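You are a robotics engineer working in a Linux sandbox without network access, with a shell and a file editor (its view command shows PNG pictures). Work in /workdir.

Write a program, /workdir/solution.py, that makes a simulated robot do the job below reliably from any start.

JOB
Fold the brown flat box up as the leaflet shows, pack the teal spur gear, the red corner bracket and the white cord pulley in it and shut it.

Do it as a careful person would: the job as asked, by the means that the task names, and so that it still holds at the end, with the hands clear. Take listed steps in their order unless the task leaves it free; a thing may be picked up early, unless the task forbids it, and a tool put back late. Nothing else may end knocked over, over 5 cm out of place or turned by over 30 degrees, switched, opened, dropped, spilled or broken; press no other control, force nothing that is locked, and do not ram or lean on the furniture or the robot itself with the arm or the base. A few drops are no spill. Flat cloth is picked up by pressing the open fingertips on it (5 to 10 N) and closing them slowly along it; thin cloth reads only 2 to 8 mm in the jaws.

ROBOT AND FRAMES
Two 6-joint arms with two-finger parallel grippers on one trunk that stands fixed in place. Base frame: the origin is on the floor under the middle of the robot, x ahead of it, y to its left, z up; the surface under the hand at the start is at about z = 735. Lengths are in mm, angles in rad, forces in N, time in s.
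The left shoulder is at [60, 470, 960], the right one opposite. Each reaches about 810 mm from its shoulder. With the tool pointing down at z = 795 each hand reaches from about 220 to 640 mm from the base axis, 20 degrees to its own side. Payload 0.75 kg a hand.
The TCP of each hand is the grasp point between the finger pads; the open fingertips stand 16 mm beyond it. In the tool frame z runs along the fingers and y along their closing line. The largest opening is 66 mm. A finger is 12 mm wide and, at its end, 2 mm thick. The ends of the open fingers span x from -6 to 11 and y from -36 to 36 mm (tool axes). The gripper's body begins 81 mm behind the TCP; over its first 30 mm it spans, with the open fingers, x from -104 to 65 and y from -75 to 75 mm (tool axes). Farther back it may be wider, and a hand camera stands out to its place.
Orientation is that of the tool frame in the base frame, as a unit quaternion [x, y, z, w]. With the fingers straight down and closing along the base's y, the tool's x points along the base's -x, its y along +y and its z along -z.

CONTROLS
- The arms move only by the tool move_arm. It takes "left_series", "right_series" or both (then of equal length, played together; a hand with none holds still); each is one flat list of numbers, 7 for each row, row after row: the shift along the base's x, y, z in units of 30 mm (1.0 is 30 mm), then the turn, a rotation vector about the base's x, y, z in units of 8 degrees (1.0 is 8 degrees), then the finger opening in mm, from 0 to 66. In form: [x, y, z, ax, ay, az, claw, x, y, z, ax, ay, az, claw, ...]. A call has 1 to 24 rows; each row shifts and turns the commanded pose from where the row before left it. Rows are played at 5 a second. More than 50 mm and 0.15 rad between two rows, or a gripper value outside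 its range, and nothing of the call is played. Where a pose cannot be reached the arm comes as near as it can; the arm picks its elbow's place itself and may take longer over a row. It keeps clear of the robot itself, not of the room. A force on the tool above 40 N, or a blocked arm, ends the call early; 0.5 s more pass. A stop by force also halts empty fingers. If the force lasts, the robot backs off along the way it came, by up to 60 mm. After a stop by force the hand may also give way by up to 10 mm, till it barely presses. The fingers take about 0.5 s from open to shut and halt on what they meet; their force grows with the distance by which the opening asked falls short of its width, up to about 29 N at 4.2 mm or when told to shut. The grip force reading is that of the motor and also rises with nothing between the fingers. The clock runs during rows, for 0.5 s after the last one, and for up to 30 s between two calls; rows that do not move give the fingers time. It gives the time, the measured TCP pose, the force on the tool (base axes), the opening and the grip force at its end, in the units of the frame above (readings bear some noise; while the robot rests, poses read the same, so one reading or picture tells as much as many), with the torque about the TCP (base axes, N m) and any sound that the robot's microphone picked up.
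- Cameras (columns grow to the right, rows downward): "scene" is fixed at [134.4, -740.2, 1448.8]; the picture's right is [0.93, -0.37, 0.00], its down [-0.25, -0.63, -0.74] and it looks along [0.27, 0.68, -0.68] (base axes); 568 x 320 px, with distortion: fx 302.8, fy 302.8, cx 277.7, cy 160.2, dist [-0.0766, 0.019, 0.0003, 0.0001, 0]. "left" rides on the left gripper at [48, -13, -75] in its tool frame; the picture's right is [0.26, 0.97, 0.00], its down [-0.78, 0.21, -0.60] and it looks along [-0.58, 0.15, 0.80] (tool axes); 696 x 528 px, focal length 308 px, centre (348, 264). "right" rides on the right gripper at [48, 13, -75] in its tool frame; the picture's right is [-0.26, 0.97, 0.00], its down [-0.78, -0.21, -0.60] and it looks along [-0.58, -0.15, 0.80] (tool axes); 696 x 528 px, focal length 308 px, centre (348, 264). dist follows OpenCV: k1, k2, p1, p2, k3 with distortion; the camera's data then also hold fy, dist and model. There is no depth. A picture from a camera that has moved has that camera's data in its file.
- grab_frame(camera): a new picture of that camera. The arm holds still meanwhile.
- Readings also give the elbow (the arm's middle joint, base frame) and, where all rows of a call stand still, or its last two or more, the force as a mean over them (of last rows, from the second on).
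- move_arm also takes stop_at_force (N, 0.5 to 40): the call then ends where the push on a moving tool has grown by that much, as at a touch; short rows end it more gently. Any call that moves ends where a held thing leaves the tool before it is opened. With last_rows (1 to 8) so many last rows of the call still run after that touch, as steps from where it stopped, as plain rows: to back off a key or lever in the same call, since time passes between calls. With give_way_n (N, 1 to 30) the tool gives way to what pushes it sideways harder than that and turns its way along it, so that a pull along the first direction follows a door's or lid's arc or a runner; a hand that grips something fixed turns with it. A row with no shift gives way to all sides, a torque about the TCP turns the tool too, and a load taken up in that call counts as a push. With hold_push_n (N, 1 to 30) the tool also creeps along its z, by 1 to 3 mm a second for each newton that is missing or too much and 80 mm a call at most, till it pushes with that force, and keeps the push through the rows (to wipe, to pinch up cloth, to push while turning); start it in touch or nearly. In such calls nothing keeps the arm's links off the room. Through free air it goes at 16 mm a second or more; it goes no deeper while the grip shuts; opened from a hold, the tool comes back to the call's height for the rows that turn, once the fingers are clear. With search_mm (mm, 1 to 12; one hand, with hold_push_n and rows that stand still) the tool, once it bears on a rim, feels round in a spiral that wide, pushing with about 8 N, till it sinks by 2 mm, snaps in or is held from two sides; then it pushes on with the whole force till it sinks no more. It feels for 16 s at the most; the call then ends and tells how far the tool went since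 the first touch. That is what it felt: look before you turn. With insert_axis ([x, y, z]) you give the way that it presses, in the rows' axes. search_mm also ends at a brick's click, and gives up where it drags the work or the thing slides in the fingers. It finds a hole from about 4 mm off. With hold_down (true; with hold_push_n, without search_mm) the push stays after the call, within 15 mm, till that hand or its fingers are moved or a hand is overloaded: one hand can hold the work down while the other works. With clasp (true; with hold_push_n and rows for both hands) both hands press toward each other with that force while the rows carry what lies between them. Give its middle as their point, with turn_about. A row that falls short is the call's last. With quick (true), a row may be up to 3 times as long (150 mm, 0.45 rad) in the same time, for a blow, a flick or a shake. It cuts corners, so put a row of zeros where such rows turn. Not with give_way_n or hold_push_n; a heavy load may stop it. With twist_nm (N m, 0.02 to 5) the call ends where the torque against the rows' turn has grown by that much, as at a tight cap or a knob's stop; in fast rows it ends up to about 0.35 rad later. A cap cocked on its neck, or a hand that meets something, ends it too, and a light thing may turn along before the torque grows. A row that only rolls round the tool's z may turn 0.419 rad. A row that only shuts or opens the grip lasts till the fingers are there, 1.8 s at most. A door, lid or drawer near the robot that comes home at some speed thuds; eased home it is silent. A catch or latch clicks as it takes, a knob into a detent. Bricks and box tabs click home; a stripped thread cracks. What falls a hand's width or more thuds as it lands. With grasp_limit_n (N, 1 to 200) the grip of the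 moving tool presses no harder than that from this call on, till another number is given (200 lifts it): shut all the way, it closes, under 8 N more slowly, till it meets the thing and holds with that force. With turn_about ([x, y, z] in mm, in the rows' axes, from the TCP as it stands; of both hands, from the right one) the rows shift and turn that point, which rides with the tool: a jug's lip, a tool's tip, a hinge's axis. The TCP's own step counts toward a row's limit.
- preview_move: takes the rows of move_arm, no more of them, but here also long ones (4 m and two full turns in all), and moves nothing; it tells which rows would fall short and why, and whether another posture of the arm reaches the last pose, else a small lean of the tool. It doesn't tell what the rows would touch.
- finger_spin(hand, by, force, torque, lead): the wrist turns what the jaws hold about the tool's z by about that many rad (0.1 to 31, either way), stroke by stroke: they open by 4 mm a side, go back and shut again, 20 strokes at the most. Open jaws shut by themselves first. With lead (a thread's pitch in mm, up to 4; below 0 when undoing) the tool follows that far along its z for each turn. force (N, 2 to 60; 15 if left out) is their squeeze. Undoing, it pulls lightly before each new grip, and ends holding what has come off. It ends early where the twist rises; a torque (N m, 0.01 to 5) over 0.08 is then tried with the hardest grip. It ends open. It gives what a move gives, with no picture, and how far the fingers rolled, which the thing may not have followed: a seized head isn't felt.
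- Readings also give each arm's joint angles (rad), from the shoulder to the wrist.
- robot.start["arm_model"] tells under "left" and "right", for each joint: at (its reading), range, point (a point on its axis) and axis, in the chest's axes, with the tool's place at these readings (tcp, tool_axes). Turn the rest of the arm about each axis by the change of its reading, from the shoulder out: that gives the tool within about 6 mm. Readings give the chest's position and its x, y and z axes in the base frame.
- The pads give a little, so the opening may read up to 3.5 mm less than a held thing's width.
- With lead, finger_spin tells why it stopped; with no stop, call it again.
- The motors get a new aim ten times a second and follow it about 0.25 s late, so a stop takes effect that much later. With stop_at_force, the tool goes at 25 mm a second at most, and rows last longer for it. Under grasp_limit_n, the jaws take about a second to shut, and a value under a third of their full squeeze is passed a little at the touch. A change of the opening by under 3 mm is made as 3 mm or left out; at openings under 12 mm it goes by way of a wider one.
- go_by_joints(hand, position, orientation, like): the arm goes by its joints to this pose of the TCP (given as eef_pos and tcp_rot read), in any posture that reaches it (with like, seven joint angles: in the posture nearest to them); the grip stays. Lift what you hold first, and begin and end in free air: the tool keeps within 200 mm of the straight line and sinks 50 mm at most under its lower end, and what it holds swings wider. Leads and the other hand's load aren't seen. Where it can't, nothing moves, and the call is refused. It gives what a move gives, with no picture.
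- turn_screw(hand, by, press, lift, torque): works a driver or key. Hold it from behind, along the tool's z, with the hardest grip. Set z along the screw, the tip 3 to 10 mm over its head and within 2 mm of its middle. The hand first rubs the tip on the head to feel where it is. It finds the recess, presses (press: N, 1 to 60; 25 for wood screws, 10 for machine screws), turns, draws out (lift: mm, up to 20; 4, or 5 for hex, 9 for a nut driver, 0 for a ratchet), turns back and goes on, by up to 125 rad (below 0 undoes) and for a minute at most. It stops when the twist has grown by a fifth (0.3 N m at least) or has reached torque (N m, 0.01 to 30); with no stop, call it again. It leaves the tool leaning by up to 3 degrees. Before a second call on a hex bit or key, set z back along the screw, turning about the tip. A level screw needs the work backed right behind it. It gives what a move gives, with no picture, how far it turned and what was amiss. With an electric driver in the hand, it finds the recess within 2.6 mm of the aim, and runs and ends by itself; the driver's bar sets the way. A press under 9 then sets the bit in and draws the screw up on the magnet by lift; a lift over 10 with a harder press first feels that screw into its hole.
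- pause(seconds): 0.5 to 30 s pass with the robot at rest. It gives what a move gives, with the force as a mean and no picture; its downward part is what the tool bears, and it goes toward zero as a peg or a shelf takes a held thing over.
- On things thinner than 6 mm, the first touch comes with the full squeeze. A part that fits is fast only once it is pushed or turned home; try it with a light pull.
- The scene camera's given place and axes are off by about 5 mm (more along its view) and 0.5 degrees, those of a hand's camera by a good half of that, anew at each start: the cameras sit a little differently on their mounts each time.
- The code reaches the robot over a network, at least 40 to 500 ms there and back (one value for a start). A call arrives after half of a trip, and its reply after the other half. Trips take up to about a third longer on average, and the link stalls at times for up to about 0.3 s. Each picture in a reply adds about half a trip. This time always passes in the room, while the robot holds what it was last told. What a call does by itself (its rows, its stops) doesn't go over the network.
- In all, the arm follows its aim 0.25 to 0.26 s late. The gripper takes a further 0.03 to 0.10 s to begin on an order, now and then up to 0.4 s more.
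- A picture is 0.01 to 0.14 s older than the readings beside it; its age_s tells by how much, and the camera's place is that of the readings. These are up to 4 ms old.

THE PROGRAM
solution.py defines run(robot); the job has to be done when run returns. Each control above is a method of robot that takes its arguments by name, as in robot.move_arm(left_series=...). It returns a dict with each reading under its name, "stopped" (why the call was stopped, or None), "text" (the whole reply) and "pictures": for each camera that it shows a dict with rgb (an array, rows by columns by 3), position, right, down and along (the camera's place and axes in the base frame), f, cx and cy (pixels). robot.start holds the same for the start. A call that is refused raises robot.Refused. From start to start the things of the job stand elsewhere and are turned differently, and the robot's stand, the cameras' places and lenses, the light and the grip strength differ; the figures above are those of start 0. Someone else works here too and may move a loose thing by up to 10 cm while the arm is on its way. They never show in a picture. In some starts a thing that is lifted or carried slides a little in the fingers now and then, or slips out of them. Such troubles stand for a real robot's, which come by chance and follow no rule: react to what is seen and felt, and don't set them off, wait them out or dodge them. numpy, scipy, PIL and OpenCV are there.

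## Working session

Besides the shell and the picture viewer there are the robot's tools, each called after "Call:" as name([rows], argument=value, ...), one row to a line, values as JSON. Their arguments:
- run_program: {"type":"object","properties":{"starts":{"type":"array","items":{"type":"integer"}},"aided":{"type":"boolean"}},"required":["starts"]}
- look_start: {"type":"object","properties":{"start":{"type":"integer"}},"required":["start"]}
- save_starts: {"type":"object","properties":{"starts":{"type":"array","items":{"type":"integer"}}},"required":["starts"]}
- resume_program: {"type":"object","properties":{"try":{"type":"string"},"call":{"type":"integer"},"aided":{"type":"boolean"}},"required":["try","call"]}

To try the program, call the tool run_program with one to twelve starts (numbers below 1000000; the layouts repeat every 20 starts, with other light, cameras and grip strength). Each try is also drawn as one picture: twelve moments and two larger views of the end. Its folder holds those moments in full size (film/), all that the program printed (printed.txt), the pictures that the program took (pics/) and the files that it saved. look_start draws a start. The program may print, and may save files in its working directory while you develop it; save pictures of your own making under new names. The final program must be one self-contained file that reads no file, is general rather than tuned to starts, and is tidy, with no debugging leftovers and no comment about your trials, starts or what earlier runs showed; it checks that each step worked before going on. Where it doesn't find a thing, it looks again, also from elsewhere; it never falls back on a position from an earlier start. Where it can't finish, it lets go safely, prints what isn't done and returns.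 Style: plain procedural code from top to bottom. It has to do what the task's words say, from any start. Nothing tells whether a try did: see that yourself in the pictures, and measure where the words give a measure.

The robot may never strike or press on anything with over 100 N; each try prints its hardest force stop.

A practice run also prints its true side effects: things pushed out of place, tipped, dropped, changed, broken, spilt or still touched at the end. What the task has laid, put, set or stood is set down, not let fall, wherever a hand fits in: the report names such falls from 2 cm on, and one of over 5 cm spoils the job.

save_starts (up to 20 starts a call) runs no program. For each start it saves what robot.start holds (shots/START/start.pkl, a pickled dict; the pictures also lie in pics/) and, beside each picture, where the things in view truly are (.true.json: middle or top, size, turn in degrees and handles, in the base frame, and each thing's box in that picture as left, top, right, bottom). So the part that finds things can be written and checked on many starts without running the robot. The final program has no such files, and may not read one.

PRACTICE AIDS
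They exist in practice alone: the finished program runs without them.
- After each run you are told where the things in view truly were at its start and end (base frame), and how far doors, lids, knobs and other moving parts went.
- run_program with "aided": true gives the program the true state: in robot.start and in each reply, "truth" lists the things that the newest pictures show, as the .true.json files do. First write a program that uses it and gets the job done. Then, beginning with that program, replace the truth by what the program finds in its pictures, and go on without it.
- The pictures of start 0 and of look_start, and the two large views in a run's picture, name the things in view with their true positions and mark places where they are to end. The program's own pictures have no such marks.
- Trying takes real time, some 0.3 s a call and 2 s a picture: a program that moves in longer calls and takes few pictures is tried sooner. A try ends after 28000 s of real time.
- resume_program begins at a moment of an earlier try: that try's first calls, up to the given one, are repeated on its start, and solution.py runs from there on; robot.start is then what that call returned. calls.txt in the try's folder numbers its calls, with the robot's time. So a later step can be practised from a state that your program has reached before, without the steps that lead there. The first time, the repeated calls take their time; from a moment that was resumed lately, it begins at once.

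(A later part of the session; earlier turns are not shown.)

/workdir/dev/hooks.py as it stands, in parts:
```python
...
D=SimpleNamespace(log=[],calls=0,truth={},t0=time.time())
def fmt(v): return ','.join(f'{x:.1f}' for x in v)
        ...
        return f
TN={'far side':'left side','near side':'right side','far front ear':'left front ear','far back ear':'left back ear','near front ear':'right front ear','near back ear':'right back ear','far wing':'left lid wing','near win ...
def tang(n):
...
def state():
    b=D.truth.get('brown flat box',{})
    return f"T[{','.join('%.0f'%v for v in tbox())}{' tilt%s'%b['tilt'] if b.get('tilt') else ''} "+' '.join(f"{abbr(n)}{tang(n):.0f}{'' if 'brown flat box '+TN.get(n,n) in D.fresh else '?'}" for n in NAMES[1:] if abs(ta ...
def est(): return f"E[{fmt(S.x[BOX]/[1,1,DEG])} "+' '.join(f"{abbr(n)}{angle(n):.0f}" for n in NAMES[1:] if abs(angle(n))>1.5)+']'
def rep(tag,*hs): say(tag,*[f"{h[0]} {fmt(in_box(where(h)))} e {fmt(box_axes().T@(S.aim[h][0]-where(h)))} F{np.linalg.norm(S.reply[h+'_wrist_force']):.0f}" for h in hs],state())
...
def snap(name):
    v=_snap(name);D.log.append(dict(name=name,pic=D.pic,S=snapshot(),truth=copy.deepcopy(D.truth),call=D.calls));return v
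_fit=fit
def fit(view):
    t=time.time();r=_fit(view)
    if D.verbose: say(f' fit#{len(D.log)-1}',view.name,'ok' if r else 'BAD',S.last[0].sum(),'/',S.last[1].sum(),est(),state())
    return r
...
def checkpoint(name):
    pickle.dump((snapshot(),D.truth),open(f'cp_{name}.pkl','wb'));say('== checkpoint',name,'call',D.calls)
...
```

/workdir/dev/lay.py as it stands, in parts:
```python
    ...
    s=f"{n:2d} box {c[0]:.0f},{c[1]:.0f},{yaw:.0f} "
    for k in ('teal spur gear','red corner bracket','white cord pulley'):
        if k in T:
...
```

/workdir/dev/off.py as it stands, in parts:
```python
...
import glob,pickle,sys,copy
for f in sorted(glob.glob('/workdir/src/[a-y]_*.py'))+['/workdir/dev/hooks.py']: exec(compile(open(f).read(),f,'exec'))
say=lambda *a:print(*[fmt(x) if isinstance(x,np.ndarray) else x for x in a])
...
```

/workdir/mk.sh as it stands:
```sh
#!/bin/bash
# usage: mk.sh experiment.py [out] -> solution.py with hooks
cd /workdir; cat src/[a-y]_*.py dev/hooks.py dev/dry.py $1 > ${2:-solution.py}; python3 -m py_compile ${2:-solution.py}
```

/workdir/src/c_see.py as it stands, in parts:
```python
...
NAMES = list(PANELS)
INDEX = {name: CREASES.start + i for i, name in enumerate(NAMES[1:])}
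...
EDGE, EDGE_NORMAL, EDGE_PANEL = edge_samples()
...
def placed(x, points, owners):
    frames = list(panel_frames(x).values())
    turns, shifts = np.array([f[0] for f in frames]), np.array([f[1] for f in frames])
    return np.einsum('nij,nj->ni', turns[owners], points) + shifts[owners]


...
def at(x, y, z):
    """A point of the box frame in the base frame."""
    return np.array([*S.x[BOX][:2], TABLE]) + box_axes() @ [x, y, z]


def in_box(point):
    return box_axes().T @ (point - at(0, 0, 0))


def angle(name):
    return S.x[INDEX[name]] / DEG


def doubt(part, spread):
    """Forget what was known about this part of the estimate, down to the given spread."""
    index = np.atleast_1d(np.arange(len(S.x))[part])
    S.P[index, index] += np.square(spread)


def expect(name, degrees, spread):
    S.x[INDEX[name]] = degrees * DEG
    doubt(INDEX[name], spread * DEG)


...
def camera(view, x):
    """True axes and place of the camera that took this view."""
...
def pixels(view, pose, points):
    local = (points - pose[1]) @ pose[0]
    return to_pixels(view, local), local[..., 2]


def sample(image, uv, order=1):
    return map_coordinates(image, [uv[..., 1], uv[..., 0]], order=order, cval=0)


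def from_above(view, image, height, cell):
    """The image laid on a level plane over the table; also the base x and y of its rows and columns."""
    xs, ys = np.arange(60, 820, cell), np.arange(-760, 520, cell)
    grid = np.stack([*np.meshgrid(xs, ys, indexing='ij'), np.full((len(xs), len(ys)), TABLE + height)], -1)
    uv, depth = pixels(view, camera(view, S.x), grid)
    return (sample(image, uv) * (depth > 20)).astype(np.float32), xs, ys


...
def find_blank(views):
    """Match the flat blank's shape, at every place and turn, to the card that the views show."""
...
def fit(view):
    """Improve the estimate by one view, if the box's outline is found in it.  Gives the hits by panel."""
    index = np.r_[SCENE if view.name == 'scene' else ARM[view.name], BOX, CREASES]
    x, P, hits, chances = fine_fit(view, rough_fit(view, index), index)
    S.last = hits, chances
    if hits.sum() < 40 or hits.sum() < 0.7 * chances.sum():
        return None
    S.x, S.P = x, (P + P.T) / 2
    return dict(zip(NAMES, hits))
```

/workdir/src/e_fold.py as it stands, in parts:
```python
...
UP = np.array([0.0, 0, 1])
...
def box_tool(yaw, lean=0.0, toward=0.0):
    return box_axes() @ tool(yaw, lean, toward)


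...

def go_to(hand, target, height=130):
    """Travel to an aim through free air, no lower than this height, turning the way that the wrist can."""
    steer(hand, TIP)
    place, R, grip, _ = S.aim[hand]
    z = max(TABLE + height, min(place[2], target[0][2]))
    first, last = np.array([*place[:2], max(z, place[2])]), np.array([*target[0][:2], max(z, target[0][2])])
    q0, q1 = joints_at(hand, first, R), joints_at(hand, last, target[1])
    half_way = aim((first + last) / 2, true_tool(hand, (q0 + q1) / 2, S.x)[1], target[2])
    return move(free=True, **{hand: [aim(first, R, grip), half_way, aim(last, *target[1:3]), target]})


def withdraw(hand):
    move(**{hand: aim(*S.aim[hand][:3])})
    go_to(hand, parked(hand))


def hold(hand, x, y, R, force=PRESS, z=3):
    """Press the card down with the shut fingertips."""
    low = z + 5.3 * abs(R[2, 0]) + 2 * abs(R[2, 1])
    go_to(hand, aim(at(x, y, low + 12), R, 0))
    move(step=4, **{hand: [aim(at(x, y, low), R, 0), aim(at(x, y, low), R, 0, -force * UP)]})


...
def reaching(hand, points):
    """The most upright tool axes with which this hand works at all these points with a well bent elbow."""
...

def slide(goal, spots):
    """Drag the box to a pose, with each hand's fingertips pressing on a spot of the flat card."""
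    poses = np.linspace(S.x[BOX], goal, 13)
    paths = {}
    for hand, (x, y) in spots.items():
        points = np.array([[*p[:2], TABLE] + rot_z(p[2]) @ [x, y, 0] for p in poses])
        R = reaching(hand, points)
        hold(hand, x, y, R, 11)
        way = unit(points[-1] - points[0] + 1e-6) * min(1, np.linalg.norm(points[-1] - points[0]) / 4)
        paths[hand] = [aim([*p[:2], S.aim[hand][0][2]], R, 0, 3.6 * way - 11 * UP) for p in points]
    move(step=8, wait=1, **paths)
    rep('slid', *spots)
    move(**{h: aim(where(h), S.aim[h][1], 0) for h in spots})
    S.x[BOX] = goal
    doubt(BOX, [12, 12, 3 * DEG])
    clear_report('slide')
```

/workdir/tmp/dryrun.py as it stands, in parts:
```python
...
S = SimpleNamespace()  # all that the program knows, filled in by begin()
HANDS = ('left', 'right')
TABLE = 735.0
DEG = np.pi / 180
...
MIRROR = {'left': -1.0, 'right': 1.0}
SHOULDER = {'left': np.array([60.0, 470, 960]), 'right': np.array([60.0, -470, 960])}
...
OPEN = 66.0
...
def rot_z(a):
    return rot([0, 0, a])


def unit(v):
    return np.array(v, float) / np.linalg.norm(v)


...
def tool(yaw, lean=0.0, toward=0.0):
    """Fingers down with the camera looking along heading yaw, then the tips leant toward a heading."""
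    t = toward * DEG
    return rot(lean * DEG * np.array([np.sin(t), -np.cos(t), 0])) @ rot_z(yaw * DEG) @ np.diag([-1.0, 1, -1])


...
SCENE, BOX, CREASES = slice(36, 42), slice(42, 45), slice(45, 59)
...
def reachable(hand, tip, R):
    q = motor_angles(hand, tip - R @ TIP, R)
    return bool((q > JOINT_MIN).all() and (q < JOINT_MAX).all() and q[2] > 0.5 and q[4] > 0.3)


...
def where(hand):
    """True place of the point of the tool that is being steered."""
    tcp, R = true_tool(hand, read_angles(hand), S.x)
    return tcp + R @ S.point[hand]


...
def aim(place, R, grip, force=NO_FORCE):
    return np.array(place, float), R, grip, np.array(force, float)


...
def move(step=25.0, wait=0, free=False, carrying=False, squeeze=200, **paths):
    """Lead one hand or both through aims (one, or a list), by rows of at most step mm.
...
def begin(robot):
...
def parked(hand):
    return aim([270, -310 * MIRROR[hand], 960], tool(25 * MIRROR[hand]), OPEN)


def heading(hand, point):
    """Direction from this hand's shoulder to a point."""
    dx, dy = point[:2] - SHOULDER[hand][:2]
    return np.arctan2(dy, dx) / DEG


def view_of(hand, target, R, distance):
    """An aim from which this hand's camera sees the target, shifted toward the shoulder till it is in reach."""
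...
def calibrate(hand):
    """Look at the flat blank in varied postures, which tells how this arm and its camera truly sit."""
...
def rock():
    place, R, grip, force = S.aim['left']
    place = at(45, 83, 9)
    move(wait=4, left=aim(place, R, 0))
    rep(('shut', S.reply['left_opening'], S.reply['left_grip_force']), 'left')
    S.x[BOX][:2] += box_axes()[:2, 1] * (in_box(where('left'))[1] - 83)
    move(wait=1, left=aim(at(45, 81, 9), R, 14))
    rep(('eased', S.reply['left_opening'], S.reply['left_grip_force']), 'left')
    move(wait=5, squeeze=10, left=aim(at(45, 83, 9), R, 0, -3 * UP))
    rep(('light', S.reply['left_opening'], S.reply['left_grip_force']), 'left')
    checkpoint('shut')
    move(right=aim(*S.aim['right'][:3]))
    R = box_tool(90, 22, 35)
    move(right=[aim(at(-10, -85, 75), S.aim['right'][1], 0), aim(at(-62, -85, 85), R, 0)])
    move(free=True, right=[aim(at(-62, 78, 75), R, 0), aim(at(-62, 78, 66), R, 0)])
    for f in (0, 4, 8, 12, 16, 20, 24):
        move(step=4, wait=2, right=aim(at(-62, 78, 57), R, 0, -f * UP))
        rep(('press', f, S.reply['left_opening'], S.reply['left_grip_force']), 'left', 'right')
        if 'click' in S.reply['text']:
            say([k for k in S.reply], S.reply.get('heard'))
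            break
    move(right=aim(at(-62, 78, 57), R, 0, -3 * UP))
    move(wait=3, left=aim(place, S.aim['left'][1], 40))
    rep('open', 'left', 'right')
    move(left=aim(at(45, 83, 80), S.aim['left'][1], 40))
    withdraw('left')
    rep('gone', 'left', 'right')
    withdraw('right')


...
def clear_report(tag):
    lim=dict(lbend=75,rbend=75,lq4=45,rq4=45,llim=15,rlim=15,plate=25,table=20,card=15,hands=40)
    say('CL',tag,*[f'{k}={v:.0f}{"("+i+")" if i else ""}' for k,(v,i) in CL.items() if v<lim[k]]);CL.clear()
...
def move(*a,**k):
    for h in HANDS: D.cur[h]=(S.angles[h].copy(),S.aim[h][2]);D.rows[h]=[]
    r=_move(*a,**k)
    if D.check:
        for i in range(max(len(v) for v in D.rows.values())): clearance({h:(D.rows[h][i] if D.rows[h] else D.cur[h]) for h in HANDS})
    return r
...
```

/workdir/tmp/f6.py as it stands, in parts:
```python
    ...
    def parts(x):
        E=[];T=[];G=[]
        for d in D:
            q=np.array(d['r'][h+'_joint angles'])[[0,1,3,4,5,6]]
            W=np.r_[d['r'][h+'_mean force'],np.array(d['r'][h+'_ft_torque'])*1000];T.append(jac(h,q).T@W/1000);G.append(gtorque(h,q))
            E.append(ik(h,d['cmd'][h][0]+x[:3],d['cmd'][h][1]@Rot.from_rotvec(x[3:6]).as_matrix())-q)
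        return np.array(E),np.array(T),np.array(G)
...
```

View /workdir/tmp/s.png

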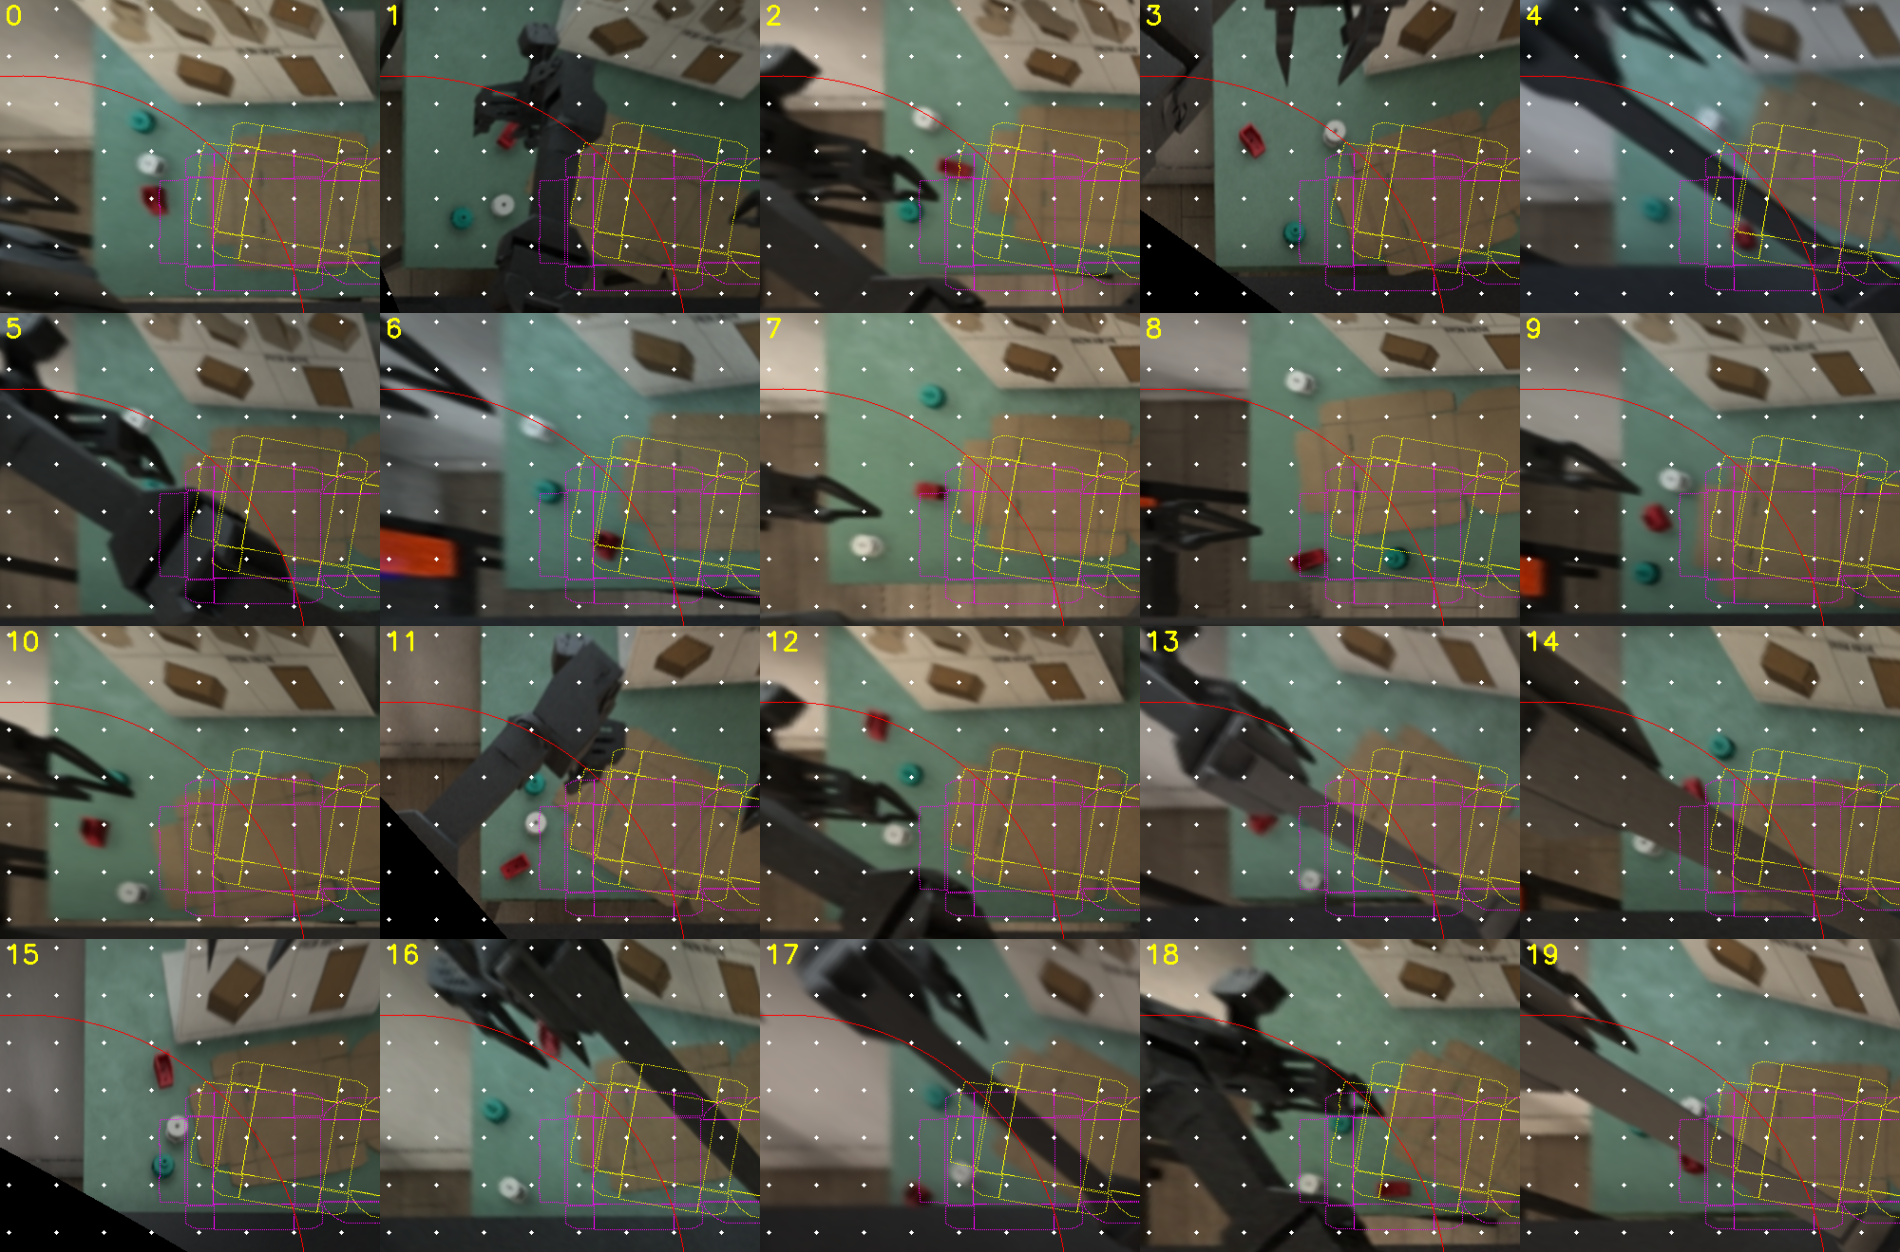

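```bash
cd /workdir
cat > src/i_parts.py <<'E'


# ---------------------------------------------------------------- the three parts

# name: length, width, height of the outline that shows, place in the box
PARTS = {
    'red corner bracket': (56, 30, 6, (0, -40)),
    'teal spur gear': (47, 47, 5, (-30, 16)),
    'white cord pulley': (42, 42, 16, (34, 16)),
}
CELL = 5.0
GRIP_HEIGHT = 4.0
PACKING_LEAN = 14


def part_mask(view, name):
    r, g, b = np.moveaxis(view.rgb + 4, 2, 0)
    if 'teal' in name:
        mask = (r < 0.55 * g) & (b > 0.7 * g) & (g > 30)
    elif 'red' in name:
        mask = (r > 2 * g) & (b > 0.85 * g) & (r > 40)
    else:
        ground = view.mat + view.card
        around = cv2.blur(ground * g, (121, 121)) / (cv2.blur(ground, (121, 121)) + 1e-6)
        mask = (r > 0.88 * g) & (r < 1.18 * g) & (b > 0.8 * g) & (b < 1.15 * g) & (g > 1.3 * around)
    return cv2.morphologyEx(mask.astype(np.uint8), cv2.MORPH_CLOSE, np.ones((5, 5)))


def on_level(view, uv, height):
    """Where the rays through these pixels of a hand's view meet a level plane over the table."""
    R, place = camera(view, S.x)
    rays = np.c_[(uv - view.centre) / view.focal, np.ones(len(uv))] @ R.T
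    return (place + rays * (TABLE + height - place[2]) / np.minimum(rays[:, 2:], -0.05))[:, :2]


def see_part(view, name):
    """The patch of a view that is most like this part: its place, its heading and how far it is from whole."""
    length, width, height, _ = PARTS[name]
    patches = []
    for contour in cv2.findContours(part_mask(view, name), cv2.RETR_EXTERNAL, cv2.CHAIN_APPROX_NONE)[0]:
        if cv2.contourArea(contour) < 120:
            continue
        rim = contour[:, 0].astype(float)
        middle, (a, b), turn = cv2.minAreaRect(on_level(view, rim, height).astype(np.float32))
        outward = rim - rim.mean(0)
        ring = rim + outward * (0.35 + 3 / (np.linalg.norm(outward, axis=1)[:, None] + 1e-6))
        misfit = abs(max(a, b) - length) + abs(min(a, b) - width)
        hidden = np.mean(sample(view.free, rim + 0.1 * outward, 0) == 0)
        if (misfit < 30 and max(a, b) < length + 16 and sample(view.mat + view.card, ring, 0).mean() > 0.4
                and 150 < middle[0] < 780 and -250 < middle[1] < 480):
            patches.append(SimpleNamespace(place=np.array([*middle, TABLE]), heading=turn + 90 * (a < b),
                                           flaw=misfit + 100 * hidden))
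    return min(patches, key=lambda patch: patch.flaw, default=None)


def survey():
    """Look over the table's left half: where the parts lie, and where there is bare mat or card."""
    S.parts, mat, card = {}, 0, 0
    for x, y, yaw in ((540, 200, -25), (330, 270, -80), (340, 40, -75), (520, 60, -45)):
        go_to('left', view_of('left', np.array([x, y, TABLE]), tool(yaw), 330), 200)
        view = snap('left')
        mat, card = mat + from_above(view, view.mat, 0, CELL)[0], card + from_above(view, view.card, 3, CELL)[0]
        for name in PARTS:
            seen = [p for p in (see_part(view, name), S.parts.get(name)) if p]
            if seen:
                S.parts[name] = min(seen, key=lambda patch: patch.flaw)
    S.cells = np.stack(np.meshgrid(*from_above(view, view.mat, 0, CELL)[1:], indexing='ij'), -1)
    S.mat, S.card = mat > 0.7, card > 0.7
    return len(S.parts) == len(PARTS)


def grip_axes(name, part):
    """Tool axes for taking a part: the closing line level, across a flat side or clear of the other parts."""
    radial, choices = heading('left', part.place), []
    if 'bracket' in name:
        turns = [((part.heading + 90 * k - radial + 180) % 360 - 180, 14 * (k % 2)) for k in range(4)]
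    else:
        turns = [(turn, 0) for turn in range(-75, 76, 15)]
    others = [p.place for n, p in S.parts.items() if n != name]
    for (turn, cost), lean in ((t, lean) for t in turns for lean in (PACKING_LEAN, 20, 26, 32, 38)):
        R = tool(radial + turn, lean, radial + turn)
        if abs(turn) <= 105 and all(reachable('left', part.place + z * UP, R) for z in (0, 60)):
            fingers = [part.place + side * 38 * R[:, 1] for side in (1, -1)]
            crowding = sum(max(0, 42 - np.linalg.norm(f - p)) for f in fingers for p in others)
            choices.append((cost + lean + 0.05 * abs(turn) + crowding, lean, R))
    return min(choices, key=lambda choice: choice[0])[1:] if choices else (None, None)


def holding(name):
    return S.reply['left_opening'] > 20


def pick(name):
    """Take a part with the left hand, looking again from close by.  Gives the tool's lean, or None."""
    for _ in range(6):
        if name not in S.parts:
            survey()
            continue
        part = S.parts.pop(name)
        lean, R = grip_axes(name, part)
        if R is None:
            continue
        go_to('left', aim(part.place + 80 * UP, R, OPEN), 110)
        near = see_part(snap('left'), name)
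        if near and np.linalg.norm(near.place - part.place) < 25:
            part = near
            lean, R = grip_axes(name, part)
            if R is None:
                continue
            move(free=True, left=aim(part.place + 40 * UP, R, OPEN))
            near = see_part(snap('left'), name)
        if near is None:
            continue
        S.parts[name] = near
        turned = abs((near.heading - part.heading + 90) % 180 - 90) * ('bracket' in name)
        if np.linalg.norm(near.place - part.place) > 8 or turned > 12:
            continue
        low = near.place + (GRIP_HEIGHT + 3 * inside(near.place)) * UP
        move(step=8, left=[aim(low + 25 * UP, R, OPEN), aim(low, R, OPEN)])
        rep(('down', name, lean), 'left')
        move(wait=3, left=aim(low, R, 0))
        rep(('gripped', S.reply['left_opening']), 'left')
        if holding(name) and move(step=10, carrying=True, left=aim(low + 20 * UP, R, 0)) and holding(name):
            return lean
        move(wait=2, left=aim(*S.aim['left'][:2], OPEN))
    return None


def set_down(name, place, R, height):
    """Carry the part in the left hand to a place, lower it till it stands and let go."""
    width = S.reply['left_opening']
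    low = place + GRIP_HEIGHT * UP
    arrived = (go_to('left', aim(low + 14 * UP, R, 0), height, carrying=True)
               and move(step=3, carrying=True, left=aim(low, R, 0, -2 * UP)) and holding(name))
    rep(('set', name, arrived, S.reply['left_opening']), 'left')
    place, R = S.aim['left'][:2]
    grip = min(OPEN, width + 11)
    move(wait=2, left=aim(place, R, grip))
    move(step=15, left=aim([*place[:2], max(place[2], TABLE + 80)], R, grip))
    S.parts[name].place = np.array([*place[:2], TABLE])
    return arrived


def inside(place):
    x, y, _ = in_box(place)
    return abs(x) < 88 and abs(y) < 85


def clearance_from(mask):
    """For each cell of the table's map, the distance to the nearest marked one."""
    return cv2.distanceTransform((~mask).astype(np.uint8), cv2.DIST_L2, 5) * CELL


def cell_of(points):
    return np.round((np.asarray(points)[..., :2] - S.cells[0, 0]) / CELL).astype(np.int32)


def swept(poses, extra=()):
    """The cells that the box, as it is folded now, covers on its way through these poses."""
    mask, x = np.zeros(S.mat.shape, np.uint8), S.x.copy()
    for a, b in zip(poses, poses[1:]):
        for x[BOX] in np.linspace(a, b, 12):
            cv2.fillConvexPoly(mask, cv2.convexHull(cell_of(placed(x, EDGE, EDGE_PANEL))[:, ::-1].copy()), 1)
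    for outline in extra:
        cv2.fillConvexPoly(mask, cell_of(np.array(outline) @ rot_z(x[BOX][2])[:2, :2].T + x[BOX][:2])[:, ::-1].copy(), 1)
    return mask > 0


def free_spot(name, now, later):
    """The place on the mat that has most room for this part, off the zone needed now and, if it can be, later."""
    distances = {n: np.linalg.norm(S.cells - p.place[:2], axis=2) for n, p in S.parts.items()}
    table = S.mat | (np.min(list(distances.values()), 0) < 48)
    table = cv2.morphologyEx(table.astype(np.uint8), cv2.MORPH_CLOSE, np.ones((3, 3))) > 0
    room, level = clearance_from(~table), clearance_from(~(table | S.card))
    reach = np.linalg.norm(S.cells - SHOULDER['left'][:2], axis=2)
    ahead = np.clip(cell_of(S.cells + (S.cells - SHOULDER['left'][:2]) * (55 / (reach + 1))[..., None]), 0,
                    np.array(reach.shape) - 1)
    others = np.min([d for n, d in distances.items() if n != name], 0)
    margin = np.min([room - 30, clearance_from(now) - 36, others - 62, 600 - reach, reach - 280,
                     20 * level[ahead[..., 0], ahead[..., 1]] - 1], 0)
    score = np.minimum(margin, 12) + 0.2 * np.minimum(clearance_from(later), 50) - 0.01 * distances[name]
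    best = np.unravel_index(score.argmax(), score.shape)
    return np.array([*S.cells[best], TABLE]) if margin[best] > -5 else None


def shift_part(name, now, later):
    """Put a part on a free spot, where it is out of the way and within easy reach."""
    for _ in range(3):
        lean = pick(name)
        if lean is None:
            return False
        spot = free_spot(name, now, later)
        say('spot', name, spot)
        if spot is None:
            set_down(name, S.parts[name].place, S.aim['left'][1], 20)
            return False
        radial = heading('left', spot)
        if set_down(name, spot, tool(radial, lean, radial), 30 if angle('far side') < 10 else 75):
            S.parts[name].heading = radial
            return True
    return False


def clear_away(now, later):
    """Move the parts that lie in the zone where the box is about to be worked on."""
    for _ in range(4):
        if not (survey() or survey()):
            return False
        room = clearance_from(now)
        in_way = [name for name, part in S.parts.items() if room[tuple(cell_of(part.place))] < PARTS[name][0] / 2 + 7]
        say('in way', in_way, parts_report())
        if not in_way:
            return True
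        for name in in_way:
            shift_part(name, now, later)
    return False


def pack(name):
    """Set a part down in its place in the box."""
    for _ in range(4):
        if name in S.parts and grip_axes(name, S.parts[name])[0] != PACKING_LEAN:
            zone = swept([S.x[BOX]] * 2)
            shift_part(name, zone, zone)
        lean = pick(name)
        if lean is None:
            return False
        if lean > PACKING_LEAN:
            set_down(name, S.parts[name].place, S.aim['left'][1], 20)
        elif set_down(name, at(*PARTS[name][3], 3), box_tool(-90, lean, -90), 75):
            return True
    return False
E
python3 - <<'E'
import re
p='/workdir/src/e_fold.py';s=open(p).read()
s=s.replace("def go_to(hand, target, height=130):","def go_to(hand, target, height=130, carrying=False):")
s=s.replace("    return move(free=True, **{hand: [aim(first, R, grip), half_way, aim(last, *target[1:3]), target]})",
"    return move(free=True, carrying=carrying, **{hand: [aim(first, R, grip), half_way, aim(last, *target[1:3]), target]})")
old=s[s.index("def slide(goal, spots):"):]
new='''def drag(goal):
    """Drag the box to a pose, with each hand's fingertips pressing on a spot of the flat card."""
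    poses, paths = np.linspace(S.x[BOX], goal, 13), {}
    for hand, y in (('left', 165), ('right', -200)):
        points = np.array([[*p[:2], TABLE] + rot_z(p[2]) @ [0, y, 0] for p in poses])
        R = reaching(hand, points)
        hold(hand, 0, y, R, 11)
        points += where(hand) - points[0]
        way = unit(points[-1] - points[0] + 1e-6) * min(1, np.linalg.norm(points[-1] - points[0]) / 4)
        paths[hand] = [aim([*p[:2], S.aim[hand][0][2]], R, 0, 3.6 * way - 11 * UP) for p in points]
    move(step=8, wait=1, **paths)
    rep('slid', *HANDS)
    for _ in range(2):
        short = {h: (paths[h][-1][0] - where(h)) * [1, 1, 0] for h in HANDS}
        move(step=3, wait=1, **{h: aim(S.aim[h][0] + np.clip(short[h], -12, 12), *S.aim[h][1:]) for h in HANDS})
        rep('nudged', *HANDS)
    move(**{h: aim(where(h), S.aim[h][1], 0, -4 * UP) for h in HANDS})
    S.x[BOX] = goal
    doubt(BOX, [10, 10, 3 * DEG])
    clear_report('slide')
    for hand in HANDS:
        withdraw(hand)


def outline_score(view, x):
    """How much more card than mat the box would cover in this view."""
    uv = pixels(view, camera(view, x), placed(x, EDGE, EDGE_PANEL))[0]
    covered = np.zeros(view.card.shape, np.uint8)
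    for i in range(len(NAMES)):
        cv2.fillPoly(covered, [np.round(np.clip(uv[EDGE_PANEL == i], -5000, 5000)).astype(np.int32)], 1)
    return np.sum((view.card - view.mat)[covered > 0])


def scan(view, name):
    """Try a crease's whole range, and take the best angle if the expected one is clearly at odds with the view."""
    tries, scores = np.r_[angle(name), np.arange(-20, 121, 4)], []
    x = S.x.copy()
    for x[INDEX[name]] in tries * DEG:
        scores.append(outline_score(view, x))
    if max(scores) > scores[0] + 900:
        say('  scan', name, angle(name), '->', tries[np.argmax(scores)], max(scores) - scores[0])
        expect(name, tries[np.argmax(scores)], 6)


def look(hand, *creases, y=0):
    """Find the box anew from above its end, and these creases' angles; failing that, search wider and from elsewhere."""
    doubt(BOX, [4, 4, 1 * DEG])
    for other, yaw in ((hand, 90), (hand, 45), (HANDS[hand == 'left'], 80), (hand, 70)):
        go_to(other, view_of(other, at(0, y, 20), box_tool(yaw * MIRROR[other]), 310), 260 if angle('back wall') > 20 else 150)
        view, before = snap(other), (S.x.copy(), S.P.copy())
        for spread in ([0, 0, 0], [45, 45, 8 * DEG]):
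            doubt(BOX, spread)
            if fit(view, 0.5):
                for name in creases:
                    scan(view, name)
                if fit(view):
                    go_to(other, parked(other), 260 if angle('back wall') > 20 else 150)
                    return True
            S.x, S.P = before[0].copy(), before[1].copy()
        withdraw(other)
    return False


def bring_box(goal, hand):
    """Drag the box till it lies at this pose."""
    for _ in range(4):
        if not look(hand):
            return False
        miss = abs(S.x[BOX] - goal)
        if miss[:2].max() < 8 and miss[2] < 3 * DEG:
            return True
        drag(goal)
    return False
'''
s=s.replace(old,new);open(p,'w').write(s)
p='/workdir/src/c_see.py';s=open(p).read()
s=s.replace("def fit(view):","def fit(view, share=0.7):").replace("hits.sum() < 0.7 * chances.sum()","hits.sum() < share * chances.sum()")
open(p,'w').write(s)
p='/workdir/dev/hooks.py';s=open(p).read()
s=s.replace("def fit(view):\n    t=time.time();r=_fit(view)","def fit(view,*a):\n    t=time.time();r=_fit(view,*a)")
s+='''def parts_report():
    return ' | '.join(f"{n.split()[-1][:4]} {fmt(S.parts[n].place[:2]) if n in S.parts else None} {S.parts[n].flaw if n in S.parts else 0:.0f} T{D.truth[n]['centre'] if n in D.truth else None}" for n in PARTS)
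'''
open(p,'w').write(s)
E
cat > dev/x11.py <<'E'
def main(robot):
    begin(robot);D.verbose=False
    move(free=True,left=parked('left'),right=parked('right'))
    v=snap('scene');b=find_blank([v]);S.x[BOX]=b[1:];say(b[0],est(),state());fit(v)
    for h in ('right','left'):
        r=calibrate(h);move(free=True,**{h:parked(h)});say(r,h,est())
    checkpoint('cal')
    say(survey(),parts_report());checkpoint('survey')
    withdraw('left');D.verbose=True
    look('left');look('right')
E
./mk.sh dev/x11.py
```

```text
(no output)
```

Call:
run_program(starts=[5,6,8,17], aided=true)

```text
start 5: the program ran to its end; ended at 98 s after 60 calls; force stops 0; side effects: none; picture: runs/044_start5/film.png
truly, at the start (base frame, mm): brown flat box middle [438.0, -76.0, 736.0], turned 179.0 degrees; teal spur gear middle [458.0, 176.0, 743.0], turned -166.0 degrees; brown flat box inside top [438.0, -78.0, 738.0], turned 179.0 degrees; white cord pulley middle [593.0, 210.0, 743.0], turned -149.0 degrees; brown flat box right side middle [320.0, -74.0, 736.0], turned to 0.0 degrees (shut 90.0, open 0.0); brown flat box right front ear middle [322.0, 38.0, 736.0], turned to -0.0 degrees (shut 90.0, open 0.0); brown flat box right back ear middle [319.0, -187.0, 736.0], turned to 0.0 degrees (shut 90.0, open 0.0); brown flat box front wall middle [440.0, 37.0, 736.0], turned to -0.0 degrees (shut 90.0, open 0.0); brown flat box back wall middle [437.0, -190.0, 736.0], turned to -0.0 degrees (shut 90.0, open 0.0); brown flat box inner wall middle [441.0, 96.0, 736.0], turned to -0.0 degrees (shut 90.0, open 0.0); brown flat box wall top middle [441.0, 67.0, 736.0], turned to -0.0 degrees (shut 90.0, open 0.0); brown flat box left side middle [557.0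, -78.0, 736.0], turned to 0.0 degrees (shut 90.0, open 0.0); brown flat box right lid wing middle [327.0, -299.0, 736.0], turned to 0.0 degrees (shut 90.0, open 0.0); brown flat box left front ear middle [558.0, 34.0, 736.0], turned to -0.0 degrees (shut 90.0, open 0.0); brown flat box lid middle [435.0, -298.0, 736.0], turned to 0.0 degrees (shut 90.0, open 0.0); brown flat box left back ear middle [555.0, -191.0, 736.0], turned to 0.0 degrees (shut 90.0, open 0.0)
truly, at the end (base frame, mm): brown flat box middle [438.0, -76.0, 736.0], turned 179.0 degrees; teal spur gear middle [458.0, 176.0, 743.0], turned -166.0 degrees; brown flat box inside top [438.0, -78.0, 738.0], turned 179.0 degrees; red corner bracket middle [270.0, 116.0, 743.0], turned -14.0 degrees; white cord pulley middle [593.0, 210.0, 743.0], turned -149.0 degrees; brown flat box right lid wing middle [327.0, -299.0, 736.0], turned to 0.0 degrees (shut 90.0, open 0.0); brown flat box right back ear middle [319.0, -187.0, 736.0], turned to 0.0 degrees (shut 90.0, open 0.0); brown flat box lid middle [435.0, -298.0, 736.0], turned to 0.0 degrees (shut 90.0, open 0.0); brown flat box lid flap middle [433.0, -401.0, 736.0], turned to 0.0 degrees (shut 90.0, open 0.0); brown flat box back wall middle [437.0, -190.0, 736.0], turned to -0.0 degrees (shut 90.0, open 0.0); brown flat box right side middle [320.0, -74.0, 736.0], turned to 0.0 degrees (shut 90.0, open 0.0); brown flat box inner wall middle [441.0, 96.0, 736.0], turned to -0.0 degrees (shut 90.0, open 0.0); brown flat box left lid wing middle [542.0, -303.0, 736.0], turned to 0.0 degrees (shut 90.0, open 0.0); brown flat box right front ear middle [322.0, 38.0, 736.0], turned to -0.0 degrees (shut 90.0, open 0.0); brown flat box wall top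 middle [441.0, 67.0, 736.0], turned to -0.0 degrees (shut 90.0, open 0.0); brown flat box left back ear middle [555.0, -191.0, 736.0], turned to 0.0 degrees (shut 90.0, open 0.0)
truly, parts that move: brown flat box right side turns from 90 (shut) to 0 (open) degrees: 0 at the start, 0 to 0 on the way, 0 at the end; brown flat box right front ear turns from 90 (shut) to 0 (open) degrees: -0 at the start, -0 to -0 on the way, -0 at the end; brown flat box right back ear turns from 90 (shut) to 0 (open) degrees: 0 at the start, 0 to 0 on the way, 0 at the end; brown flat box front wall turns from 90 (shut) to 0 (open) degrees: -0 at the start, -0 to -0 on the way, -0 at the end; brown flat box back wall turns from 90 (shut) to 0 (open) degrees: -0 at the start, -0 to -0 on the way, -0 at the end; brown flat box inner wall turns from 90 (shut) to 0 (open) degrees: -0 at the start, -0 to -0 on the way, -0 at the end; brown flat box wall top turns from 90 (shut) to 0 (open) degrees: -0 at the start, -0 to -0 on the way, -0 at the end; brown flat box left side turns from 90 (shut) to 0 (open) degrees: 0 at the start, 0 to 0 on the way, 0 at the end

start 6: the program ran to its end; ended at 124 s after 60 calls; force stops 0; side effects: none; picture: runs/044_start6/film.png
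truly, at the start (base frame, mm): brown flat box middle [468.0, -201.0, 736.0], turned 179.0 degrees; teal spur gear middle [446.0, 144.0, 743.0], turned -86.0 degrees; brown flat box inside top [468.0, -203.0, 738.0], turned 179.0 degrees; red corner bracket middle [332.0, 23.0, 743.0], turned 152.0 degrees; white cord pulley middle [577.0, 158.0, 743.0], turned 102.0 degrees; brown flat box right side middle [350.0, -198.0, 736.0], turned to 0.0 degrees (shut 90.0, open 0.0); brown flat box right back ear middle [347.0, -311.0, 736.0], turned to 0.0 degrees (shut 90.0, open 0.0); brown flat box back wall middle [465.0, -314.0, 736.0], turned to -0.0 degrees (shut 90.0, open 0.0); brown flat box right front ear middle [353.0, -86.0, 736.0], turned to -0.0 degrees (shut 90.0, open 0.0); brown flat box front wall middle [471.0, -88.0, 736.0], turned to -0.0 degrees (shut 90.0, open 0.0); brown flat box right lid wing middle [355.0, -423.0, 736.0], turned to 0.0 degrees (shut 90.0, open 0.0); brown flat box inner wall middle [472.0, -29.0, 736.0], turned to -0.0 degrees (shut 90.0, open 0.0); brown flat box lid middle [463.0, -422.0, 736.0], turned to 0.0 degrees (shut 90.0, open 0.0); brown flat box left side middle [586.0, -204.0, 736.0], turned to 0.0 degrees (shut 90.0, open 0.0); brown flat box wall top middle [472.0, -58.0, 736.0], turned to -0.0 degrees (shut 90.0, open 0.0); brown flat box left back ear middle [583.0, -317.0, 736.0], turned to 0.0 degrees (shut 90.0, open 0.0)
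truly, at the end (base frame, mm): brown flat box middle [468.0, -201.0, 736.0], turned 179.0 degrees; teal spur gear middle [446.0, 144.0, 743.0], turned -86.0 degrees; brown flat box inside top [468.0, -203.0, 738.0], turned 179.0 degrees; red corner bracket middle [332.0, 23.0, 743.0], turned 152.0 degrees; white cord pulley middle [577.0, 158.0, 743.0], turned 102.0 degrees; brown flat box right back ear middle [347.0, -311.0, 736.0], turned to 0.0 degrees (shut 90.0, open 0.0); brown flat box right lid wing middle [355.0, -423.0, 736.0], turned to 0.0 degrees (shut 90.0, open 0.0); brown flat box right side middle [350.0, -198.0, 736.0], turned to 0.0 degrees (shut 90.0, open 0.0); brown flat box back wall middle [465.0, -314.0, 736.0], turned to -0.0 degrees (shut 90.0, open 0.0); brown flat box lid middle [463.0, -422.0, 736.0], turned to 0.0 degrees (shut 90.0, open 0.0); brown flat box right front ear middle [353.0, -86.0, 736.0], turned to -0.0 degrees (shut 90.0, open 0.0); brown flat box lid flap middle [460.0, -526.0, 736.0], turned to 0.0 degrees (shut 90.0, open 0.0); brown flat box front wall middle [471.0, -88.0, 736.0], turned to -0.0 degrees (shut 90.0, open 0.0); brown flat box left back ear middle [583.0, -317.0, 736.0], turned to 0.0 degrees (shut 90.0, open 0.0); brown flat box left lid wing middle [570.0, -428.0, 736.0], turned to 0.0 degrees (shut 90.0, open 0.0); brown flat box wall top middle [472.0, -58.0, 736.0], turned to -0.0 degrees (shut 90.0, open 0.0)
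truly, parts that move: brown flat box right side turns from 90 (shut) to 0 (open) degrees: 0 at the start, 0 to 0 on the way, 0 at the end; brown flat box right back ear turns from 90 (shut) to 0 (open) degrees: 0 at the start, 0 to 0 on the way, 0 at the end; brown flat box back wall turns from 90 (shut) to 0 (open) degrees: -0 at the start, -0 to -0 on the way, -0 at the end; brown flat box right front ear turns from 90 (shut) to 0 (open) degrees: -0 at the start, -0 to -0 on the way, -0 at the end; brown flat box front wall turns from 90 (shut) to 0 (open) degrees: -0 at the start, -0 to -0 on the way, -0 at the end; brown flat box right lid wing turns from 90 (shut) to 0 (open) degrees: 0 at the start, 0 to 0 on the way, 0 at the end; brown flat box inner wall turns from 90 (shut) to 0 (open) degrees: -0 at the start, -0 to -0 on the way, -0 at the end; brown flat box lid turns from 90 (shut) to 0 (open) degrees: 0 at the start, 0 to 0 on the way, 0 at the end

start 8: the program ran to its end; ended at 100 s after 60 calls; force stops 0; side effects: none; picture: runs/044_start8/film.png
truly, at the start (base frame, mm): brown flat box middle [497.0, -9.0, 736.0], turned -174.0 degrees; teal spur gear middle [295.0, -21.0, 743.0], turned -14.0 degrees; brown flat box inside top [497.0, -10.0, 738.0], turned -174.0 degrees; red corner bracket middle [291.0, 161.0, 743.0], turned -66.0 degrees; white cord pulley middle [663.0, 177.0, 743.0], turned -174.0 degrees; brown flat box inner wall middle [478.0, 163.0, 736.0], turned to -0.0 degrees (shut 90.0, open 0.0); brown flat box wall top middle [481.0, 134.0, 736.0], turned to -0.0 degrees (shut 90.0, open 0.0); brown flat box front wall middle [485.0, 104.0, 736.0], turned to -0.0 degrees (shut 90.0, open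 0.0); brown flat box right front ear middle [367.0, 90.0, 736.0], turned to -0.0 degrees (shut 90.0, open 0.0); brown flat box right back ear middle [392.0, -133.0, 736.0], turned to 0.0 degrees (shut 90.0, open 0.0); brown flat box right side middle [380.0, -22.0, 736.0], turned to 0.0 degrees (shut 90.0, open 0.0); brown flat box left front ear middle [602.0, 116.0, 736.0], turned to -0.0 degrees (shut 90.0, open 0.0); brown flat box right lid wing middle [415.0, -244.0, 736.0], turned to 0.0 degrees (shut 90.0, open 0.0); brown flat box back wall middle [509.0, -121.0, 736.0], turned to -0.0 degrees (shut 90.0, open 0.0); brown flat box lid middle [521.0, -229.0, 736.0], turned to 0.0 degrees (shut 90.0, open 0.0); brown flat box left side middle [614.0, 4.0, 736.0], turned to 0.0 degrees (shut 90.0, open 0.0)
truly, at the end (base frame, mm): brown flat box middle [497.0, -9.0, 736.0], turned -174.0 degrees; teal spur gear middle [295.0, -21.0, 743.0], turned -14.0 degrees; brown flat box inside top [497.0, -10.0, 738.0], turned -174.0 degrees; white cord pulley middle [663.0, 177.0, 743.0], turned -174.0 degrees; brown flat box right lid wing middle [415.0, -244.0, 736.0], turned to 0.0 degrees (shut 90.0, open 0.0); brown flat box right back ear middle [392.0, -133.0, 736.0], turned to 0.0 degrees (shut 90.0, open 0.0); brown flat box right front ear middle [367.0, 90.0, 736.0], turned to -0.0 degrees (shut 90.0, open 0.0); brown flat box inner wall middle [478.0, 163.0, 736.0], turned to -0.0 degrees (shut 90.0, open 0.0); brown flat box lid middle [521.0, -229.0, 736.0], turned to 0.0 degrees (shut 90.0, open 0.0); brown flat box lid flap middle [533.0, -331.0, 736.0], turned to 0.0 degrees (shut 90.0, open 0.0); brown flat box wall top middle [481.0, 134.0, 736.0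], turned to -0.0 degrees (shut 90.0, open 0.0); brown flat box front wall middle [485.0, 104.0, 736.0], turned to -0.0 degrees (shut 90.0, open 0.0); brown flat box back wall middle [509.0, -121.0, 736.0], turned to -0.0 degrees (shut 90.0, open 0.0); brown flat box right side middle [380.0, -22.0, 736.0], turned to 0.0 degrees (shut 90.0, open 0.0); brown flat box left lid wing middle [629.0, -220.0, 736.0], turned to 0.0 degrees (shut 90.0, open 0.0)
truly, parts that move: brown flat box inner wall turns from 90 (shut) to 0 (open) degrees: -0 at the start, -0 to -0 on the way, -0 at the end; brown flat box wall top turns from 90 (shut) to 0 (open) degrees: -0 at the start, -0 to -0 on the way, -0 at the end; brown flat box front wall turns from 90 (shut) to 0 (open) degrees: -0 at the start, -0 to -0 on the way, -0 at the end; brown flat box right front ear turns from 90 (shut) to 0 (open) degrees: -0 at the start, -0 to -0 on the way, -0 at the end; brown flat box right back ear turns from 90 (shut) to 0 (open) degrees: 0 at the start, 0 to 0 on the way, 0 at the end; brown flat box right side turns from 90 (shut) to 0 (open) degrees: 0 at the start, 0 to 0 on the way, 0 at the end; brown flat box left front ear turns from 90 (shut) to 0 (open) degrees: -0 at the start, -0 to -0 on the way, -0 at the end; brown flat box right lid wing turns from 90 (shut) to 0 (open) degrees: 0 at the start, 0 to 0 on the way, 0 at the end

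start 17: the program ran to its end; ended at 96 s after 60 calls; force stops 0; side effects: none; picture: runs/044_start17/film.png
truly, at the start (base frame, mm): brown flat box middle [413.0, -158.0, 736.0], turned 151.0 degrees; teal spur gear middle [469.0, 140.0, 743.0], turned 29.0 degrees; brown flat box inside top [412.0, -160.0, 738.0], turned 151.0 degrees; red corner bracket middle [257.0, 184.0, 743.0], turned 136.0 degrees; white cord pulley middle [305.0, 79.0, 743.0], turned -4.0 degrees; brown flat box back wall middle [357.0, -257.0, 736.0], turned to -0.0 degrees (shut 90.0, open 0.0); brown flat box right side middle [310.0, -100.0, 736.0], turned to 0.0 degrees (shut 90.0, open 0.0); brown flat box left side middle [516.0, -216.0, 736.0], turned to 0.0 degrees (shut 90.0, open 0.0); brown flat box front wall middle [468.0, -59.0, 736.0], turned to -0.0 degrees (shut 90.0, open 0.0); brown flat box left back ear middle [460.0, -314.0, 736.0], turned to 0.0 degrees (shut 90.0, open 0.0); brown flat box right front ear middle [365.0, -2.0, 736.0], turned to -0.0 degrees (shut 90.0, open 0.0); brown flat box wall top middle [483.0, -33.0, 736.0], turned to -0.0 degrees (shut 90.0, open 0.0); brown flat box lid middle [304.0, -351.0, 736.0], turned to 0.0 degrees (shut 90.0, open 0.0); brown flat box left front ear middle [571.0, -118.0, 736.0], turned to -0.0 degrees (shut 90.0, open 0.0); brown flat box inner wall middle [497.0, -8.0, 736.0], turned to -0.0 degrees (shut 90.0, open 0.0); brown flat box left lid wing middle [396.0, -407.0, 736.0], turned to 0.0 degrees (shut 90.0, open 0.0)
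truly, at the end (base frame, mm): brown flat box middle [413.0, -158.0, 736.0], turned 151.0 degrees; teal spur gear middle [469.0, 140.0, 743.0], turned 29.0 degrees; brown flat box inside top [412.0, -160.0, 738.0], turned 151.0 degrees; red corner bracket middle [257.0, 184.0, 743.0], turned 136.0 degrees; white cord pulley middle [305.0, 79.0, 743.0], turned -4.0 degrees; brown flat box lid middle [304.0, -351.0, 736.0], turned to 0.0 degrees (shut 90.0, open 0.0); brown flat box right lid wing middle [208.0, -301.0, 736.0], turned to 0.0 degrees (shut 90.0, open 0.0); brown flat box back wall middle [357.0, -257.0, 736.0], turned to -0.0 degrees (shut 90.0, open 0.0); brown flat box right back ear middle [255.0, -198.0, 736.0], turned to 0.0 degrees (shut 90.0, open 0.0); brown flat box lid flap middle [253.0, -441.0, 736.0], turned to 0.0 degrees (shut 90.0, open 0.0); brown flat box left lid wing middle [396.0, -407.0, 736.0], turned to 0.0 degrees (shut 90.0, open 0.0); brown flat box left back ear middle [460.0, -314.0, 736.0], turned to 0.0 degrees (shut 90.0, open 0.0); brown flat box right side middle [310.0, -100.0, 736.0], turned to 0.0 degrees (shut 90.0, open 0.0); brown flat box left side middle [516.0, -216.0, 736.0], turned to 0.0 degrees (shut 90.0, open 0.0); brown flat box front wall middle [468.0, -59.0, 736.0], turned to -0.0 degrees (shut 90.0, open 0.0); brown flat box right front ear middle [365.0, -2.0, 736.0], turned to -0.0 degrees (shut 90.0, open 0.0)
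truly, parts that move: brown flat box back wall turns from 90 (shut) to 0 (open) degrees: -0 at the start, -0 to -0 on the way, -0 at the end; brown flat box right side turns from 90 (shut) to 0 (open) degrees: 0 at the start, 0 to 0 on the way, 0 at the end; brown flat box left side turns from 90 (shut) to 0 (open) degrees: 0 at the start, 0 to 0 on the way, 0 at the end; brown flat box front wall turns from 90 (shut) to 0 (open) degrees: -0 at the start, -0 to -0 on the way, -0 at the end; brown flat box left back ear turns from 90 (shut) to 0 (open) degrees: 0 at the start, 0 to 0 on the way, 0 at the end; brown flat box right front ear turns from 90 (shut) to 0 (open) degrees: -0 at the start, -0 to -0 on the way, -0 at the end; brown flat box wall top turns from 90 (shut) to 0 (open) degrees: -0 at the start, -0 to -0 on the way, -0 at the end; brown flat box lid turns from 90 (shut) to 0 (open) degrees: 0 at the start, 0 to 0 on the way, 0 at the end
```

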